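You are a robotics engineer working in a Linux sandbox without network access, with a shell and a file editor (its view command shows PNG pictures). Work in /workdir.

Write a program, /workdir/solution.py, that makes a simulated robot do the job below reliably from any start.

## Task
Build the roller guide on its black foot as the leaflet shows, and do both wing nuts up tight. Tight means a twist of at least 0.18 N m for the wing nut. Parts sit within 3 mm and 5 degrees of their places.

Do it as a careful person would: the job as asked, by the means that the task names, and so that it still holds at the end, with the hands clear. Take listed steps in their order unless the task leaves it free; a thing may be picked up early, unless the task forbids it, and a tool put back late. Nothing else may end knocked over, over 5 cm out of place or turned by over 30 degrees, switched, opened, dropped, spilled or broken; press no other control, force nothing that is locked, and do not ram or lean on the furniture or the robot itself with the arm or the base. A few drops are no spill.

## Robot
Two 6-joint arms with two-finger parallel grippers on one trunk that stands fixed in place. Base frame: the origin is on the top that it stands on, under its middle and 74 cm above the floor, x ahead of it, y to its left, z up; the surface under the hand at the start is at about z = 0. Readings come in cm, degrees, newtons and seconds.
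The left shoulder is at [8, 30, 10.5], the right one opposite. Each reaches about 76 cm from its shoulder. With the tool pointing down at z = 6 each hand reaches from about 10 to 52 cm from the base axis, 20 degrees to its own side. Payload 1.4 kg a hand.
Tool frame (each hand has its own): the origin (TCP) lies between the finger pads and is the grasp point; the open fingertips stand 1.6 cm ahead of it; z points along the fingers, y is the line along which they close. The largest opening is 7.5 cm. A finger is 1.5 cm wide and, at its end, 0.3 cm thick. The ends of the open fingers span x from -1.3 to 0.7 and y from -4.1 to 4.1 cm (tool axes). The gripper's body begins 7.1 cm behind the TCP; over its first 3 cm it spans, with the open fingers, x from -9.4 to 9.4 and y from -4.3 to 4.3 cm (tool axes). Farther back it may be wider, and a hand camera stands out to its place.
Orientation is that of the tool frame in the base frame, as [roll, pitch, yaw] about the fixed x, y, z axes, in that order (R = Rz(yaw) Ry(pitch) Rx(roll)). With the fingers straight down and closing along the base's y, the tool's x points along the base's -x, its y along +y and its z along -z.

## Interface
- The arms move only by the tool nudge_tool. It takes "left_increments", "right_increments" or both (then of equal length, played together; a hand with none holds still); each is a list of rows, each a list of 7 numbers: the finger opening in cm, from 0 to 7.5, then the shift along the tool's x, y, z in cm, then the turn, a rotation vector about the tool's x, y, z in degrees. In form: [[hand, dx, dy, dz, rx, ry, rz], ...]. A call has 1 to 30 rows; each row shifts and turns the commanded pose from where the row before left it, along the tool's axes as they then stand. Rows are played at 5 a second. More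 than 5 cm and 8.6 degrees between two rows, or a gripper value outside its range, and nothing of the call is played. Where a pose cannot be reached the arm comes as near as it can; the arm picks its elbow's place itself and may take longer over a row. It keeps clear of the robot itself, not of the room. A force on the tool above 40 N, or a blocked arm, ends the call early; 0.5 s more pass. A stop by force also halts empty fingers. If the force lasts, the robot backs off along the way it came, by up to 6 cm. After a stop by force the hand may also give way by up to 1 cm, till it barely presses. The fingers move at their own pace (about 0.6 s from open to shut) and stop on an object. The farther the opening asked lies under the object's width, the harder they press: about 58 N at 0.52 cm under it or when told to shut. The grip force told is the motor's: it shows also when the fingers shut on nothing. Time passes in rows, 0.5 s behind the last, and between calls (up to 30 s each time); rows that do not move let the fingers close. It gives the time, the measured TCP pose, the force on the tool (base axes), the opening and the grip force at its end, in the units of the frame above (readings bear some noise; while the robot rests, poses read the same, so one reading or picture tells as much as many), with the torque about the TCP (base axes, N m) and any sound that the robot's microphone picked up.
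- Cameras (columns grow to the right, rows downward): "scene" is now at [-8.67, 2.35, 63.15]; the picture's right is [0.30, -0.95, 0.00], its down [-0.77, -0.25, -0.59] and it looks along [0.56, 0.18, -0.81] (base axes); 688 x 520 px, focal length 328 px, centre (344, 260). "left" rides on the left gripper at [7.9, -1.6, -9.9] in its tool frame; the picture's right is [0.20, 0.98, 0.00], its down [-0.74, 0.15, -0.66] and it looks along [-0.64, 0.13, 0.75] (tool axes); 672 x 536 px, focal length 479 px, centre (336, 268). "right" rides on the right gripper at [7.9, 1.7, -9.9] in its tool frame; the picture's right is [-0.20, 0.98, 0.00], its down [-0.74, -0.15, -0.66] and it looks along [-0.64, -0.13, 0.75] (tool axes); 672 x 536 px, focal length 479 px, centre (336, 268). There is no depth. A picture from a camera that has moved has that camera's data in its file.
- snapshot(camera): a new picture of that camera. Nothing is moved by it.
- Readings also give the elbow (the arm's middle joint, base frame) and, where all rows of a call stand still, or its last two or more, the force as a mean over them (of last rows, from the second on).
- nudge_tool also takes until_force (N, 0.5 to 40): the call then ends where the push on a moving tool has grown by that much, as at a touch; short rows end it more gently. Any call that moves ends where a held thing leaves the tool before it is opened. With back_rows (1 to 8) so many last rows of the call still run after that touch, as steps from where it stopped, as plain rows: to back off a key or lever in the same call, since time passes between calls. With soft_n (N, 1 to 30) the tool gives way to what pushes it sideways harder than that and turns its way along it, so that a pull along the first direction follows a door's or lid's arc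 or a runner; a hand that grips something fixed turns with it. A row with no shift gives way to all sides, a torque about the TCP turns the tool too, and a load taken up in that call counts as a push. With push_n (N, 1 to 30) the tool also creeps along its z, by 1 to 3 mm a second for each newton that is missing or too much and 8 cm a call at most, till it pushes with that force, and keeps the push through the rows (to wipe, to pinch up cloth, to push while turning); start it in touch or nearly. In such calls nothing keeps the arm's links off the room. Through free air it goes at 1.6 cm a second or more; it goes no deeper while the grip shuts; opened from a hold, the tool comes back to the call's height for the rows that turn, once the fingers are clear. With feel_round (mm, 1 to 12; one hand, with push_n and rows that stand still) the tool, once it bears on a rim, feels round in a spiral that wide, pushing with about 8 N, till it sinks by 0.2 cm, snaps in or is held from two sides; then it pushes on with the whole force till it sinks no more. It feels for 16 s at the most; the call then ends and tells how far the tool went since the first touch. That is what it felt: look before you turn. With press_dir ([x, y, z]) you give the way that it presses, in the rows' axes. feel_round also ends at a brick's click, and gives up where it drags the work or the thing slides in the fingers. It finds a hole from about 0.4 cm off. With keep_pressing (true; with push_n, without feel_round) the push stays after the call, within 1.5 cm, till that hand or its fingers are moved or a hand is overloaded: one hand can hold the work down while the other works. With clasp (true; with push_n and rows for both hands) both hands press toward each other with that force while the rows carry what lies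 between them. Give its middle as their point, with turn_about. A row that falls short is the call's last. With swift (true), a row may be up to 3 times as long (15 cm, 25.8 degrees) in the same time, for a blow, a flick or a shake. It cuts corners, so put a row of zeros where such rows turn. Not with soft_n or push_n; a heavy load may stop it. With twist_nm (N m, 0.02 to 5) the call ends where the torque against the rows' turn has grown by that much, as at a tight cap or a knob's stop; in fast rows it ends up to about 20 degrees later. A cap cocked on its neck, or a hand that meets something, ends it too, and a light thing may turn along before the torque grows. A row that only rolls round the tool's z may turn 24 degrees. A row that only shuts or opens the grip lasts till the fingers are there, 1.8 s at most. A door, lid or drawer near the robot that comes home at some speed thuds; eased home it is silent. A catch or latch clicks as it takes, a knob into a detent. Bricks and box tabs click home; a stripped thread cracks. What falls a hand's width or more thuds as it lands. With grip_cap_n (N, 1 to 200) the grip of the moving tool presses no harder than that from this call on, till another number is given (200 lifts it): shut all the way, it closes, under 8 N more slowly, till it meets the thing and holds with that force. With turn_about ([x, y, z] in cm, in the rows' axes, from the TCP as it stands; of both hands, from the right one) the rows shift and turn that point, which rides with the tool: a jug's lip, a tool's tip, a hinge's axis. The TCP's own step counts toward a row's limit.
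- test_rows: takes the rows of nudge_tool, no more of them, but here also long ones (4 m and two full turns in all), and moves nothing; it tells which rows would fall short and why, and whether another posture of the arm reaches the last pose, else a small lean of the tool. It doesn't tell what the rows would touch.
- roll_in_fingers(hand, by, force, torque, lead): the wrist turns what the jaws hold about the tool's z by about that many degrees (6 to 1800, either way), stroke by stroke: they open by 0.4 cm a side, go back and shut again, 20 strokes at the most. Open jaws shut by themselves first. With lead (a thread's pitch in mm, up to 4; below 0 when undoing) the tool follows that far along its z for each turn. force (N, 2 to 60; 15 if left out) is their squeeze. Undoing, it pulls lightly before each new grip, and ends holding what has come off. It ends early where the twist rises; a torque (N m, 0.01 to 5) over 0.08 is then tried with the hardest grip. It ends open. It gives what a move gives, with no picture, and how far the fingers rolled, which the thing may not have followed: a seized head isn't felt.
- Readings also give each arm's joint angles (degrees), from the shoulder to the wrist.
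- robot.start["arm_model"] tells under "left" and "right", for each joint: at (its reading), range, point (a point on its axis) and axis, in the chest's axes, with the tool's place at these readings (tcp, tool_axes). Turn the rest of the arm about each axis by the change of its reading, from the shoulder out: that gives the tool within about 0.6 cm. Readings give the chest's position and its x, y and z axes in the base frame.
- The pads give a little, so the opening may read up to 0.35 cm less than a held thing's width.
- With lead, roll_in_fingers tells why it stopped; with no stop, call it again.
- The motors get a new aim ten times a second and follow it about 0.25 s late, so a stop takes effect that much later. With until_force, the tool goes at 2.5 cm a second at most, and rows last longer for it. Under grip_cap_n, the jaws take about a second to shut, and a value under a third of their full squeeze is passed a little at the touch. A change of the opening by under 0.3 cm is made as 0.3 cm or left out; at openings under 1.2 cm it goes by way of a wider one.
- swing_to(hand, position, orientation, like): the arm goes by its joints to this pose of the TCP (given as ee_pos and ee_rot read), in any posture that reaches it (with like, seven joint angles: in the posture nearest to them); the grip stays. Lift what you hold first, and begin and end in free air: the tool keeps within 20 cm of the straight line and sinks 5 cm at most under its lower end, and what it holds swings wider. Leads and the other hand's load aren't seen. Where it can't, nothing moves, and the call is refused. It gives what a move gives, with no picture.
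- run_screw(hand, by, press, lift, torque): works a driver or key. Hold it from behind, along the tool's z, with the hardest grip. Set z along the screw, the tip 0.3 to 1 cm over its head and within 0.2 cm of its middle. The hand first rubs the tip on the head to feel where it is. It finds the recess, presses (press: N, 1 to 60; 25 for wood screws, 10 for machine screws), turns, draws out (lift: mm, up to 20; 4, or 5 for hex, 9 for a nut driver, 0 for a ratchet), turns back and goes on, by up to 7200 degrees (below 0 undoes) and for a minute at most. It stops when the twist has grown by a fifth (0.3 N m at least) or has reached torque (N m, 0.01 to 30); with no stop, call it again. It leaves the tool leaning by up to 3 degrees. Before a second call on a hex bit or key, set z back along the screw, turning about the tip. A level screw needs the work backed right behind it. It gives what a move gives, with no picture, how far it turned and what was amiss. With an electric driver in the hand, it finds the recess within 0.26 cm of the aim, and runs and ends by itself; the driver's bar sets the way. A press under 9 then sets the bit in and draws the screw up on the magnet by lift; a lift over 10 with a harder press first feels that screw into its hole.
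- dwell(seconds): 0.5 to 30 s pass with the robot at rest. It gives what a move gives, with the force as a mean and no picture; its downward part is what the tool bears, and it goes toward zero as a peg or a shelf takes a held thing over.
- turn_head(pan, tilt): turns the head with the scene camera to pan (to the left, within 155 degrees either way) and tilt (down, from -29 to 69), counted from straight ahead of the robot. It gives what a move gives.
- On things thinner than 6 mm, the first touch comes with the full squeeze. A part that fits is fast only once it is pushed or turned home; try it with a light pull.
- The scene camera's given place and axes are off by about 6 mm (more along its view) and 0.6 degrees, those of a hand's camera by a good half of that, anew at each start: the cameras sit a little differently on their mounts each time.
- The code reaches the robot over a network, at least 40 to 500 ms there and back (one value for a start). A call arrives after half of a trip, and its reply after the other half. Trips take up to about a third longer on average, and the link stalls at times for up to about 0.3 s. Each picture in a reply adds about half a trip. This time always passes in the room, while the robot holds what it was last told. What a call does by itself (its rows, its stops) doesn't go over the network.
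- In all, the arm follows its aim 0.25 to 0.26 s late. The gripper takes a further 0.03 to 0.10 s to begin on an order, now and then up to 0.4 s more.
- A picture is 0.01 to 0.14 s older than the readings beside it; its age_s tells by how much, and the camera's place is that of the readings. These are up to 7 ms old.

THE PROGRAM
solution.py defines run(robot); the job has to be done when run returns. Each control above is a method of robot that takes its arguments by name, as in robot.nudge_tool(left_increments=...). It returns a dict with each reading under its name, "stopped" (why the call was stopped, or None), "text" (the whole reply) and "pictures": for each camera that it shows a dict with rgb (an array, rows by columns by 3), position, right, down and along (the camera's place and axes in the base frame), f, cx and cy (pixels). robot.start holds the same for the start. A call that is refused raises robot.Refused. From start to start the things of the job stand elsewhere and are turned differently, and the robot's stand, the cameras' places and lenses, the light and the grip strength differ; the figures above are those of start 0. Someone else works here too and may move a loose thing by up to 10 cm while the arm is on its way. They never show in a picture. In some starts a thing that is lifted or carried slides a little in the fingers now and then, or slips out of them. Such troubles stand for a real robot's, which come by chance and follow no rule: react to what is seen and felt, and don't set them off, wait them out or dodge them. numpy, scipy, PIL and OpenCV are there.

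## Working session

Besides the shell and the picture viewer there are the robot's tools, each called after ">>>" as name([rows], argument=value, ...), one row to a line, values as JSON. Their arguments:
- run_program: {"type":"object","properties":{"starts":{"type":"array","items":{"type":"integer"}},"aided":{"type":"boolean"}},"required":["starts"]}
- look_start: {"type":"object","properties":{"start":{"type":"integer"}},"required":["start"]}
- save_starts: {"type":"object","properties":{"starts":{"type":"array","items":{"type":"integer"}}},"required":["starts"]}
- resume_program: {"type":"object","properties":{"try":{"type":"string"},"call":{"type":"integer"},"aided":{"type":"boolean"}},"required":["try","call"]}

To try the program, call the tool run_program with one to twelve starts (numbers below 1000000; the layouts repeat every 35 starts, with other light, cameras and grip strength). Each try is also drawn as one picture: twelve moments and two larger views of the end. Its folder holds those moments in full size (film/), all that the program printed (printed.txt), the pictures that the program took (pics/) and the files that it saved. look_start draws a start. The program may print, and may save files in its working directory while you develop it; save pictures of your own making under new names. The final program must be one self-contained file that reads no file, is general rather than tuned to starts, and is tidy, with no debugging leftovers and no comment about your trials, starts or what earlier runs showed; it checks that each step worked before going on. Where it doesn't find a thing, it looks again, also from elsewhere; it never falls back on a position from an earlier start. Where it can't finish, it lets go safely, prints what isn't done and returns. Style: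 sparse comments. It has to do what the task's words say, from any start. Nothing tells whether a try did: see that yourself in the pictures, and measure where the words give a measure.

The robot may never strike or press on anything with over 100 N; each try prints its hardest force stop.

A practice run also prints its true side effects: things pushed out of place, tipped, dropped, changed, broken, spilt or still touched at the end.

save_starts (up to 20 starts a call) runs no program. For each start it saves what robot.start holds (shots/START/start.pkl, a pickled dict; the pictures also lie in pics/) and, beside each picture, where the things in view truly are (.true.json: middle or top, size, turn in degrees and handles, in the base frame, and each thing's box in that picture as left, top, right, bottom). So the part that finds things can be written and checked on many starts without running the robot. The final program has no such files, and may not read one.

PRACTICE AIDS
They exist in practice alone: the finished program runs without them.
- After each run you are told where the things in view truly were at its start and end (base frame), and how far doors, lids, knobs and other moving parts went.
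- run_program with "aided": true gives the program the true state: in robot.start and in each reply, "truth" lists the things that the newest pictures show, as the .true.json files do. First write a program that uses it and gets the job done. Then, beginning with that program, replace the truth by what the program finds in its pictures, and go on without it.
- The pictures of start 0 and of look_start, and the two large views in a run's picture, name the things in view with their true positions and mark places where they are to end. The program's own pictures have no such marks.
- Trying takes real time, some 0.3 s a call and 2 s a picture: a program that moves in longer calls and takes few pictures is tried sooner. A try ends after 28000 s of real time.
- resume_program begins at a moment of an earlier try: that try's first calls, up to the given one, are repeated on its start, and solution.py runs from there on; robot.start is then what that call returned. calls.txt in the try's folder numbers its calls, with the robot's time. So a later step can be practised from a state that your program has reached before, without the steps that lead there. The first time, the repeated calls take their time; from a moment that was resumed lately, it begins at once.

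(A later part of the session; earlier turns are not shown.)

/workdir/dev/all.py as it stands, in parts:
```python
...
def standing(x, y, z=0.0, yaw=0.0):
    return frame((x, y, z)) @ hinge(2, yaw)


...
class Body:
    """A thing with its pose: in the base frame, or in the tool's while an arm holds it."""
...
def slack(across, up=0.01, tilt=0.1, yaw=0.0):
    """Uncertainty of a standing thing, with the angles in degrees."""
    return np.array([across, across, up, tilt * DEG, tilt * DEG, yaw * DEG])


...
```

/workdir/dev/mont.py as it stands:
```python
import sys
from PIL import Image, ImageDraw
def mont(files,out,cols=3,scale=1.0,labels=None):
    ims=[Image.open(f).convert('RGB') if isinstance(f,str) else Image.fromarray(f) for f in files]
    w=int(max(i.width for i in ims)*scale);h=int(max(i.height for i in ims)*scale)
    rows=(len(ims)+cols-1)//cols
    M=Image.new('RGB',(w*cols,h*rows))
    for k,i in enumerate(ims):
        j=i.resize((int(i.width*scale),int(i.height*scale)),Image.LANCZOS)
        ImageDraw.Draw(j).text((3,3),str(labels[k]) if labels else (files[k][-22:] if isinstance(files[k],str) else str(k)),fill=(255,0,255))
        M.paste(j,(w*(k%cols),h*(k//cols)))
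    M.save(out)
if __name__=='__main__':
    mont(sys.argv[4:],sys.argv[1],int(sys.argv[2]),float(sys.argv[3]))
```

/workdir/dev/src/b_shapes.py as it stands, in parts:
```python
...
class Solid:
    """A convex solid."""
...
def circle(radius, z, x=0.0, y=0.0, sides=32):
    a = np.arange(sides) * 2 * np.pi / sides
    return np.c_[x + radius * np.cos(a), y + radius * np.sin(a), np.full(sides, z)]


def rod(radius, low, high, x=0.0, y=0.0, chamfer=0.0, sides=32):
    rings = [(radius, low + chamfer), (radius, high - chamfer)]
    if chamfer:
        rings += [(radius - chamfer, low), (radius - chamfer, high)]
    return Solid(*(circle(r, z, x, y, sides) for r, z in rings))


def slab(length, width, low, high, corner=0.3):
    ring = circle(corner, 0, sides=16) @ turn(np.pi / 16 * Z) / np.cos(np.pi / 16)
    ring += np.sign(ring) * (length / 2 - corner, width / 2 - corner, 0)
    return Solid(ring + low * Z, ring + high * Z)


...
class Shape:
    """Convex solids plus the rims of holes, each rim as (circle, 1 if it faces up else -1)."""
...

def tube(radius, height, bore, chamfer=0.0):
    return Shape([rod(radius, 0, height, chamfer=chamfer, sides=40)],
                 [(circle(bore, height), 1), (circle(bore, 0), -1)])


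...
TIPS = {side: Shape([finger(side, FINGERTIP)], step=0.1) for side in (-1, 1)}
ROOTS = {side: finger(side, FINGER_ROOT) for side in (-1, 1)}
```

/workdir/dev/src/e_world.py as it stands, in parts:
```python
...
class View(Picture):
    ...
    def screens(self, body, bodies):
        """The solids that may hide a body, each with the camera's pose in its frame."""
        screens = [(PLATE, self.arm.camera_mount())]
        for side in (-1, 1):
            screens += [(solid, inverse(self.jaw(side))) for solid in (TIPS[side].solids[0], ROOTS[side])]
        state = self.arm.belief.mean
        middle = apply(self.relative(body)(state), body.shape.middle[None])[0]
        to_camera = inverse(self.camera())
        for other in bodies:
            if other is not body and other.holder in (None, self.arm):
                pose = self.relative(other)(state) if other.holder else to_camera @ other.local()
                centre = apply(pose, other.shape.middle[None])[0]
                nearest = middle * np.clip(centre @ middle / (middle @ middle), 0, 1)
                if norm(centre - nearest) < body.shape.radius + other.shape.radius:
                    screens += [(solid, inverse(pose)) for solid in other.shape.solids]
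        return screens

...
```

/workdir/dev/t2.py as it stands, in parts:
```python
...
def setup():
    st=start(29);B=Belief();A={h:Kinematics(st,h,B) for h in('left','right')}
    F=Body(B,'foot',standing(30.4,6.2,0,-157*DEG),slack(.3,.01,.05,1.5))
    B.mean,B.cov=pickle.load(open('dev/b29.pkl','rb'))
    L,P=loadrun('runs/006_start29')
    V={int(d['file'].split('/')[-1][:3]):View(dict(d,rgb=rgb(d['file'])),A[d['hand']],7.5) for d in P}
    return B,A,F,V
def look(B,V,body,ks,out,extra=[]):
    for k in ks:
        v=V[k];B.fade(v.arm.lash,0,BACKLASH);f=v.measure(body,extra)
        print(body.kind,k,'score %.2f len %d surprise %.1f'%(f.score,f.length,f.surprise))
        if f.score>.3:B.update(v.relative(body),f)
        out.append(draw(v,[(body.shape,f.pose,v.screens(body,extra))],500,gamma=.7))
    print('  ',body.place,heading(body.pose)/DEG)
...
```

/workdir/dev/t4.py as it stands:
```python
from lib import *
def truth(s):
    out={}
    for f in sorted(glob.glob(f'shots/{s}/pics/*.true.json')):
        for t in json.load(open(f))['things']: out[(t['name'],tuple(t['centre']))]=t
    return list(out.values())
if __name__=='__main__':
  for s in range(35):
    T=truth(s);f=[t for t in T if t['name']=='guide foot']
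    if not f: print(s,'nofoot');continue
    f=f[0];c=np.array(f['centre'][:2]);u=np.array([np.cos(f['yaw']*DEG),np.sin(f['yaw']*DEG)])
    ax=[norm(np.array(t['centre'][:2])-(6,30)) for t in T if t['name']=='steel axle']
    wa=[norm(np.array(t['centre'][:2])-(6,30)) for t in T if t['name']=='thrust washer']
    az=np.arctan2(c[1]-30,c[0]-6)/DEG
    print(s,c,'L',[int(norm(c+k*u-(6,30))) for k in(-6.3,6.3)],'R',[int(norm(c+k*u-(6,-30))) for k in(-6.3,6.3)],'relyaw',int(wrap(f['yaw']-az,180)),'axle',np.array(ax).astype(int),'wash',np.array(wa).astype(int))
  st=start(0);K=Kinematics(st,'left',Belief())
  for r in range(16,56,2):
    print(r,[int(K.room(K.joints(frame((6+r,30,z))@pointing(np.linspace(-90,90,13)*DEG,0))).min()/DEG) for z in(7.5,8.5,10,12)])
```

View /workdir/v/m.png

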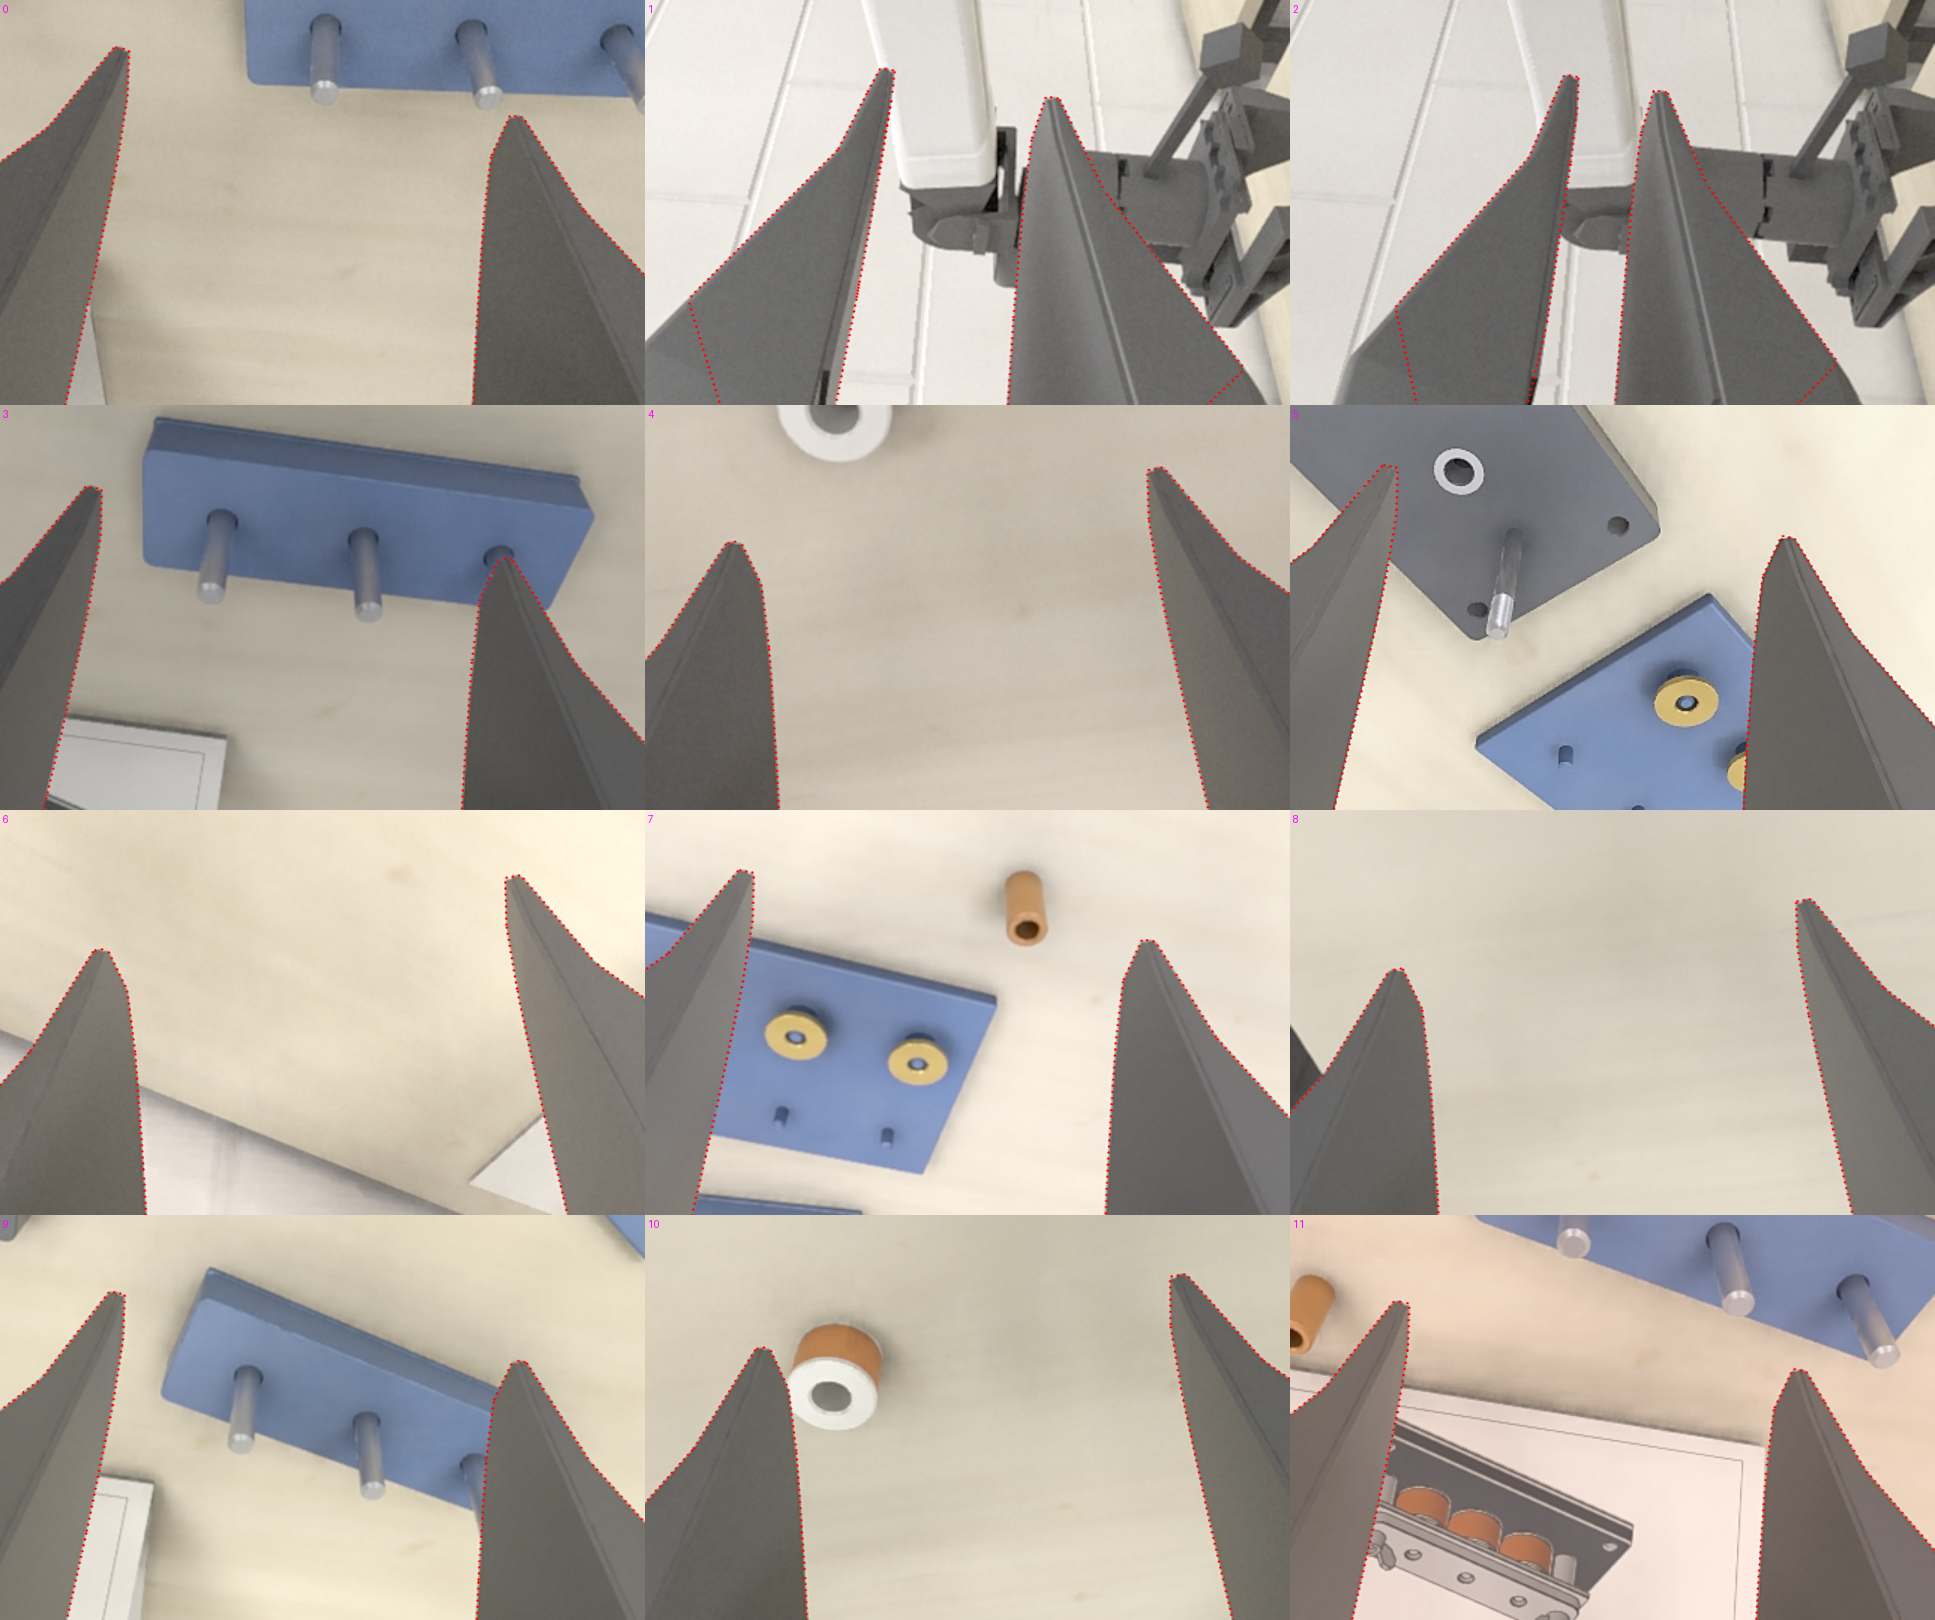

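```bash
cd /workdir; cat > dev/t8.py <<'E'
from t4 import *
seen={}
for s in range(35):
    T=truth(s)
    for t in T:
        if 'board' in t['name'] or 'stand' in t['name'] or t['name'] not in('guide foot','steel axle','thrust washer','bronze bush','guide roller','spacer','top rail','wing nut'):
            print(s,t['name'],t['centre'],t['size'],t['yaw'],t['foot_top_z'])
E
python dev/t8.py | head -40; grep -h -i -E "stand|board|leaflet" runs/*/printed.txt | head
```

```text
3 axle stand [40.2, 33.1, 1.1] [14.0, 4.4, 2.2] -101.0 [0.0, 2.2]
5 bush board [29.4, 36.1, 1.0] [15.0, 12.0, 2.0] -87.0 [0.0, 2.0]
7 axle stand [44.8, 33.8, 1.1] [14.0, 4.4, 2.2] -79.0 [0.0, 2.2]
11 axle stand [40.2, 36.1, 1.1] [14.0, 4.4, 2.2] -78.0 [0.0, 2.2]
13 bush board [31.5, 37.7, 1.0] [15.0, 12.0, 2.0] -81.0 [0.0, 2.0]
17 axle stand [45.1, 50.0, 1.1] [14.0, 4.4, 2.2] -111.0 [0.0, 2.2]
19 axle stand [45.9, 36.9, 1.1] [14.0, 4.4, 2.2] -124.0 [0.0, 2.2]
19 bush board [31.6, 39.5, 1.0] [15.0, 12.0, 2.0] -89.0 [0.0, 2.0]
23 axle stand [45.3, 38.1, 1.1] [14.0, 4.4, 2.2] -95.0 [0.0, 2.2]
32 bush board [59.9, 33.2, 1.0] [15.0, 12.0, 2.0] -136.0 [0.0, 2.0]
```

```bash
cd /workdir; python dev/mont.py v/m.png 3 0.95 $(for s in 1 3 10 15 17 21 28 29 32; do echo shots/$s/pics/000_scene.png; done)
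```

```text
(no output)
```

View /workdir/v/m.png

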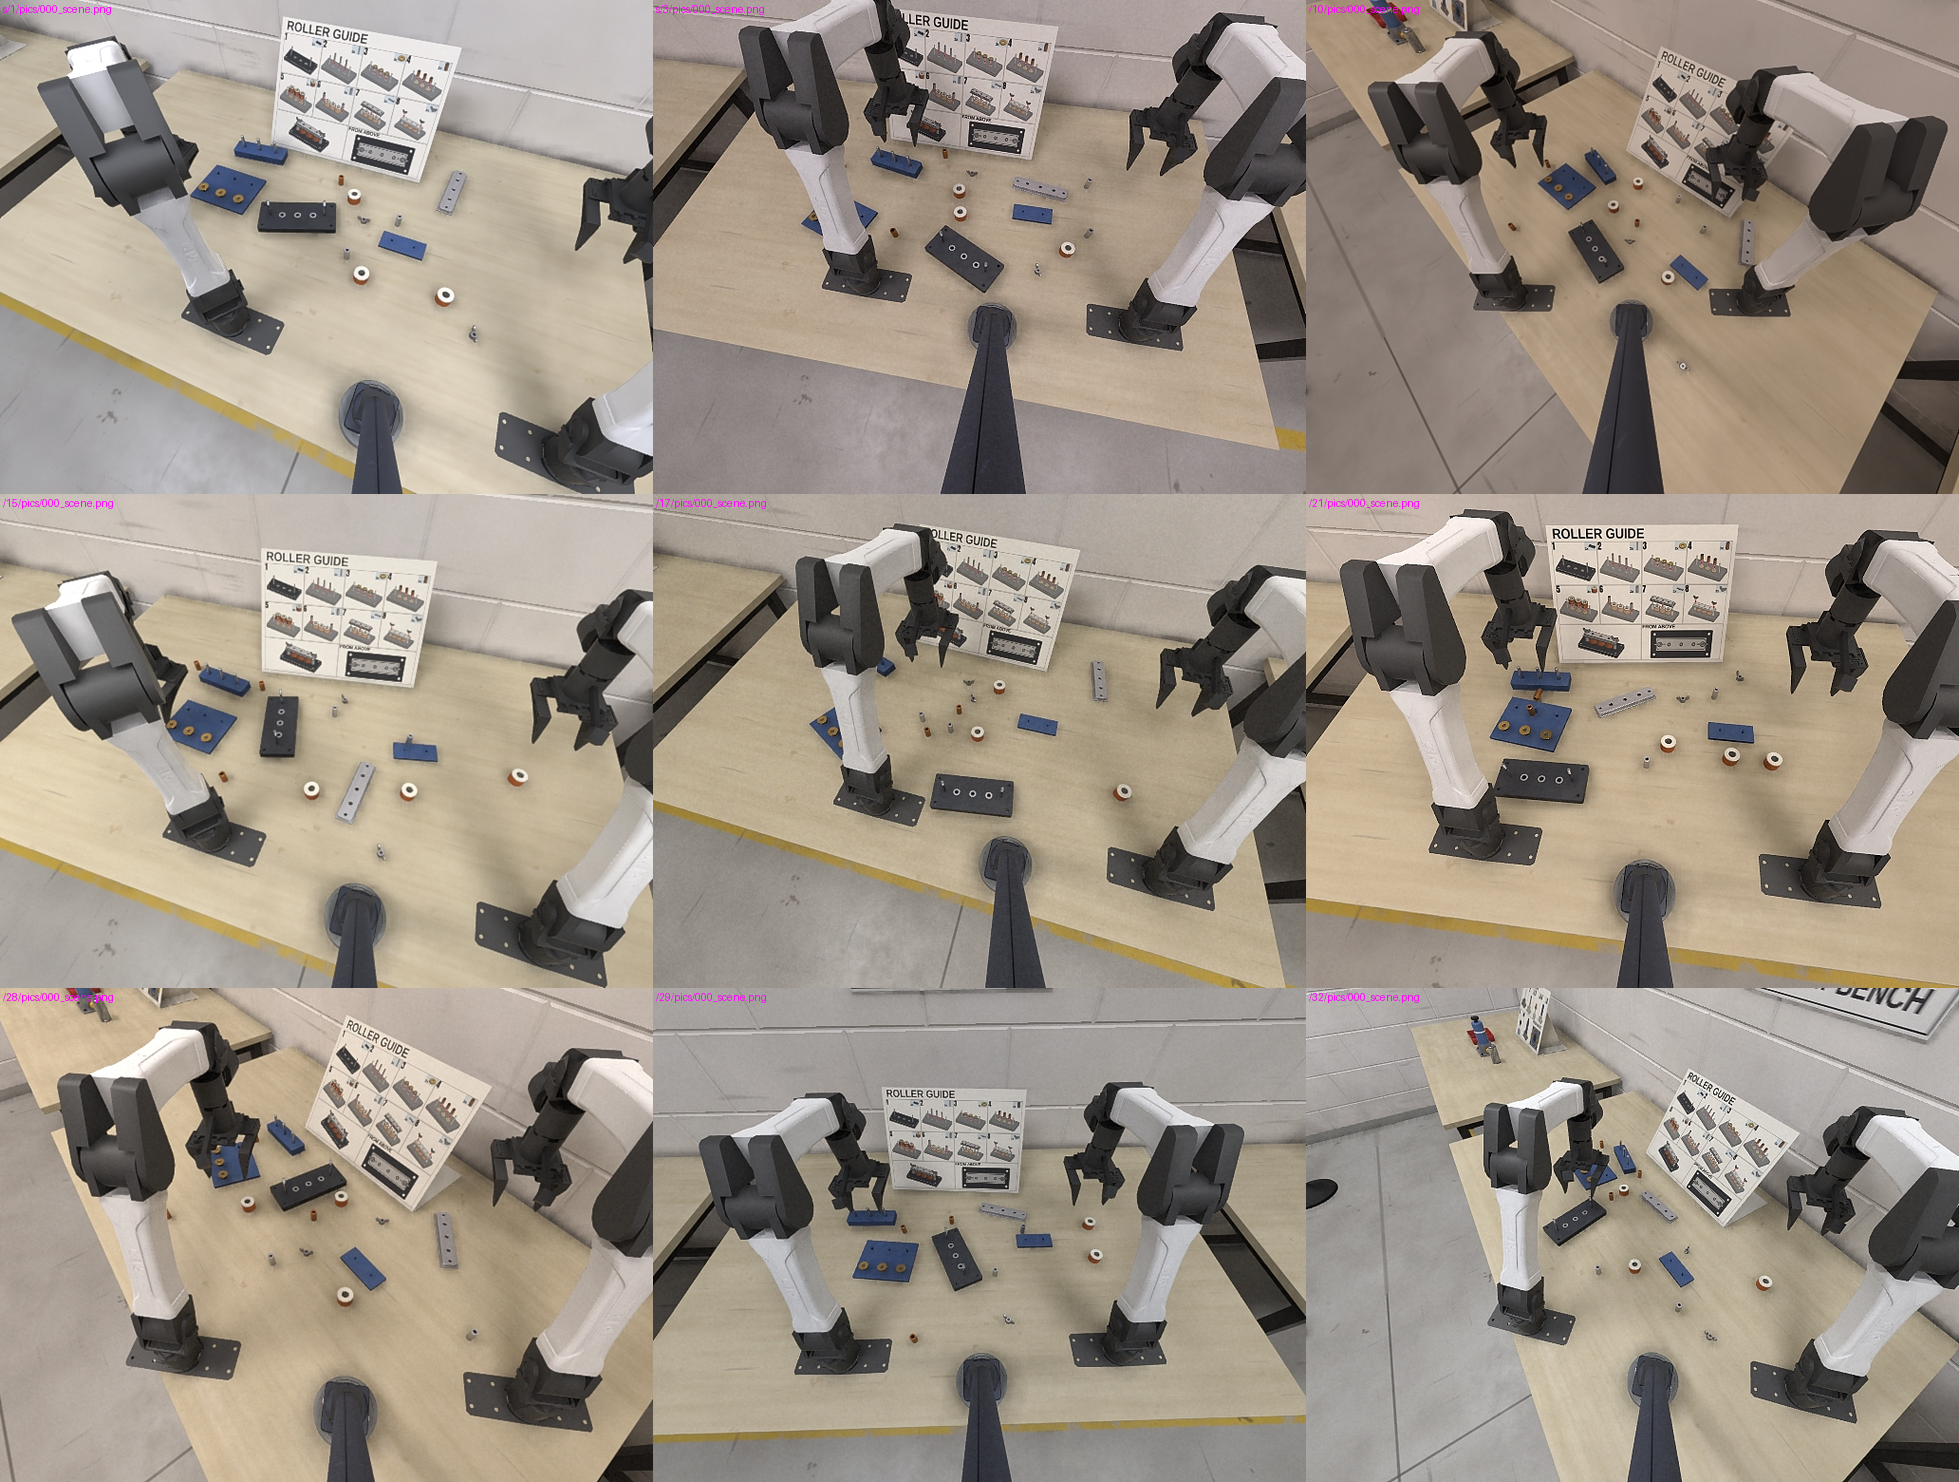

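```bash
cd /workdir; python - <<'E'
import re
s=open('dev/src/b_shapes.py').read()
i=s.index('def tube(')
s=s[:i]+'''def tube(radius, height, bore, chamfer):
    return Shape([rod(radius, 0, height, chamfer=chamfer, sides=40)],
                 [(circle(bore, height - chamfer / 2), 1), (circle(bore, chamfer / 2), -1)])


def wing(side):
    profile = [(0.45, 0.1), (0.45, 0.85), (1.2, 1.65), (1.45, 1.7), (1.6, 1.45), (1.25, 0.65)]
    return Solid([(side * x, y, z) for x, z in profile for y in (-0.14, 0.14)])


def finger(side, opening):
    """A finger's solids, from sections: z, the back and front x, the inner y and the outer ones."""
    sections = [(1.45, -0.48, 0.57, 0.01, 0.25, 0.28), (0.55, -1.38, 0.57, 0.01, 0.05, 0.45),
                (-1.25, -2.95, 0.58, 0.09, 0.1, 0.76), (-4.68, -5.83, 0.59, 0.3, 1.2, 2.19),
                (-5.6, -8.8, 0.6, 0.3, 2.7, 2.6), (-7.1, -8.8, 0.6, 0.3, 2.7, 2.6)]
    rings = [[(x, side * (opening / 2 + y), z) for x, y in
              ((back, inner), (front, inner), (back, outer_back), (front, outer_front))]
             for z, back, front, inner, outer_back, outer_front in sections]
    return [Solid(a, b) for a, b in zip(rings, rings[1:])]


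OPEN = 7.5
FOOT_TOP, STUD_TOP = 1.6, 6.7
SOCKETS, STUDS = (-3.6, 0.0, 3.6), (-6.3, 6.3)
STAND_HOLES, BOARD_PEGS, TRAY_PEGS = (-4.5, 0.0, 4.5), (-5.0, 0.0, 5.0), (-2.5, 2.5)

SHAPES = {
    "foot": Shape(
        [slab(18, 8, 0, FOOT_TOP, 0.5)]
        + [rod(0.3, FOOT_TOP - 0.2, STUD_TOP, x, chamfer=0.1, sides=20) for x in STUDS],
        [(circle(r, FOOT_TOP, x, sides=24), 1) for x in SOCKETS for r in (0.44, 0.75)]
        + [(circle(0.35, FOOT_TOP, x, y, 12), 1) for x in (-7.9, 7.9) for y in (-2.9, 2.9)], 0.4),
    "axle": Shape([rod(0.4, 0, 5.4, chamfer=0.12)]),
    "washer": tube(1.2, 0.3, 0.43, 0.03),
    "bush": tube(0.7, 2.8, 0.43, 0.08),
    "roller": tube(1.6, 2.6, 0.73, 0.06),
    "spacer": tube(0.65, 3.2, 0.33, 0.05),
    "rail": Shape(
        [slab(14.8, 3.8, 0, 0.3), slab(14.4, 3.0, 0.1, 1.2, 0.6)],
        [(circle(0.45, 1.2, x, sides=20), 1) for x in SOCKETS]
        + [(circle(0.35, 1.2, x, sides=20), 1) for x in STUDS], 0.4),
    "nut": Shape([Solid(circle(0.7, 0), circle(0.55, 0.9)), wing(1), wing(-1)],
                 [(circle(0.3, 0.9, sides=20), 1)], 0.15, 0.3),
    "stand": Shape([slab(14, 4.4, 0, 2.2, 0.4)], step=0.5, spacing=0.7),
    "board": Shape([slab(15, 12, 0, 0.8)] + [rod(0.75, 0.6, 1.7, x, -3, sides=16) for x in BOARD_PEGS]
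                   + [rod(0.25, 0.6, 2.0, x, 3, sides=12) for x in BOARD_PEGS], step=0.5, spacing=0.7),
    "tray": Shape([slab(10, 5, 0, 0.8)] + [rod(0.22, 0.6, 2.0, x, sides=12) for x in TRAY_PEGS],
                  step=0.5, spacing=0.7),
    "jaws": Shape(finger(-1, OPEN)[:3] + finger(1, OPEN)[:3], step=0.1),
}
FINGERS = {side: finger(side, 0) for side in (-1, 1)}
'''
open('dev/src/b_shapes.py','w').write(s)
s=open('dev/src/e_world.py').read()
s=s.replace("for solid in (TIPS[side].solids[0], ROOTS[side])]","for solid in FINGERS[side]]")
open('dev/src/e_world.py','w').write(s)
E
cat > dev/t9.py <<'E'
from t2 import *
B,A,F,V=setup();out=[]
def mk(kind,x,y,z=0,yaw=0,sy=0,s=.4):return Body(B,kind,standing(x,y,z,yaw*DEG),slack(s,.01,.1,sy))
look(B,V,mk('stand',44.9,32,0,-91,2),[4,16],out)
look(B,V,mk('board',30.3,25.1,0,-96,2),[10,16],out)
look(B,V,mk('tray',34.5,-15.5,0,-90,10,2),[27,48],out)
mont(out,'v/m.png',3,1.3)
E
python dev/t9.py
```

```text
stand 4 score 0.77 len 835 surprise 1.4
stand 16 score 0.77 len 606 surprise 2.1
   [44.945 32.025 -0.001] -91.64672692974915
board 10 score 0.64 len 1321 surprise 3.2
board 16 score 0.67 len 1529 surprise 4.1
   [30.481 25.066 -0.014] -96.42296158212146
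tray 27 score 0.59 len 402 surprise 1.0
tray 48 score 0.98 len 338 surprise 5.0
   [ 35.384 -15.985  -0.001] -90.15825123825088
```

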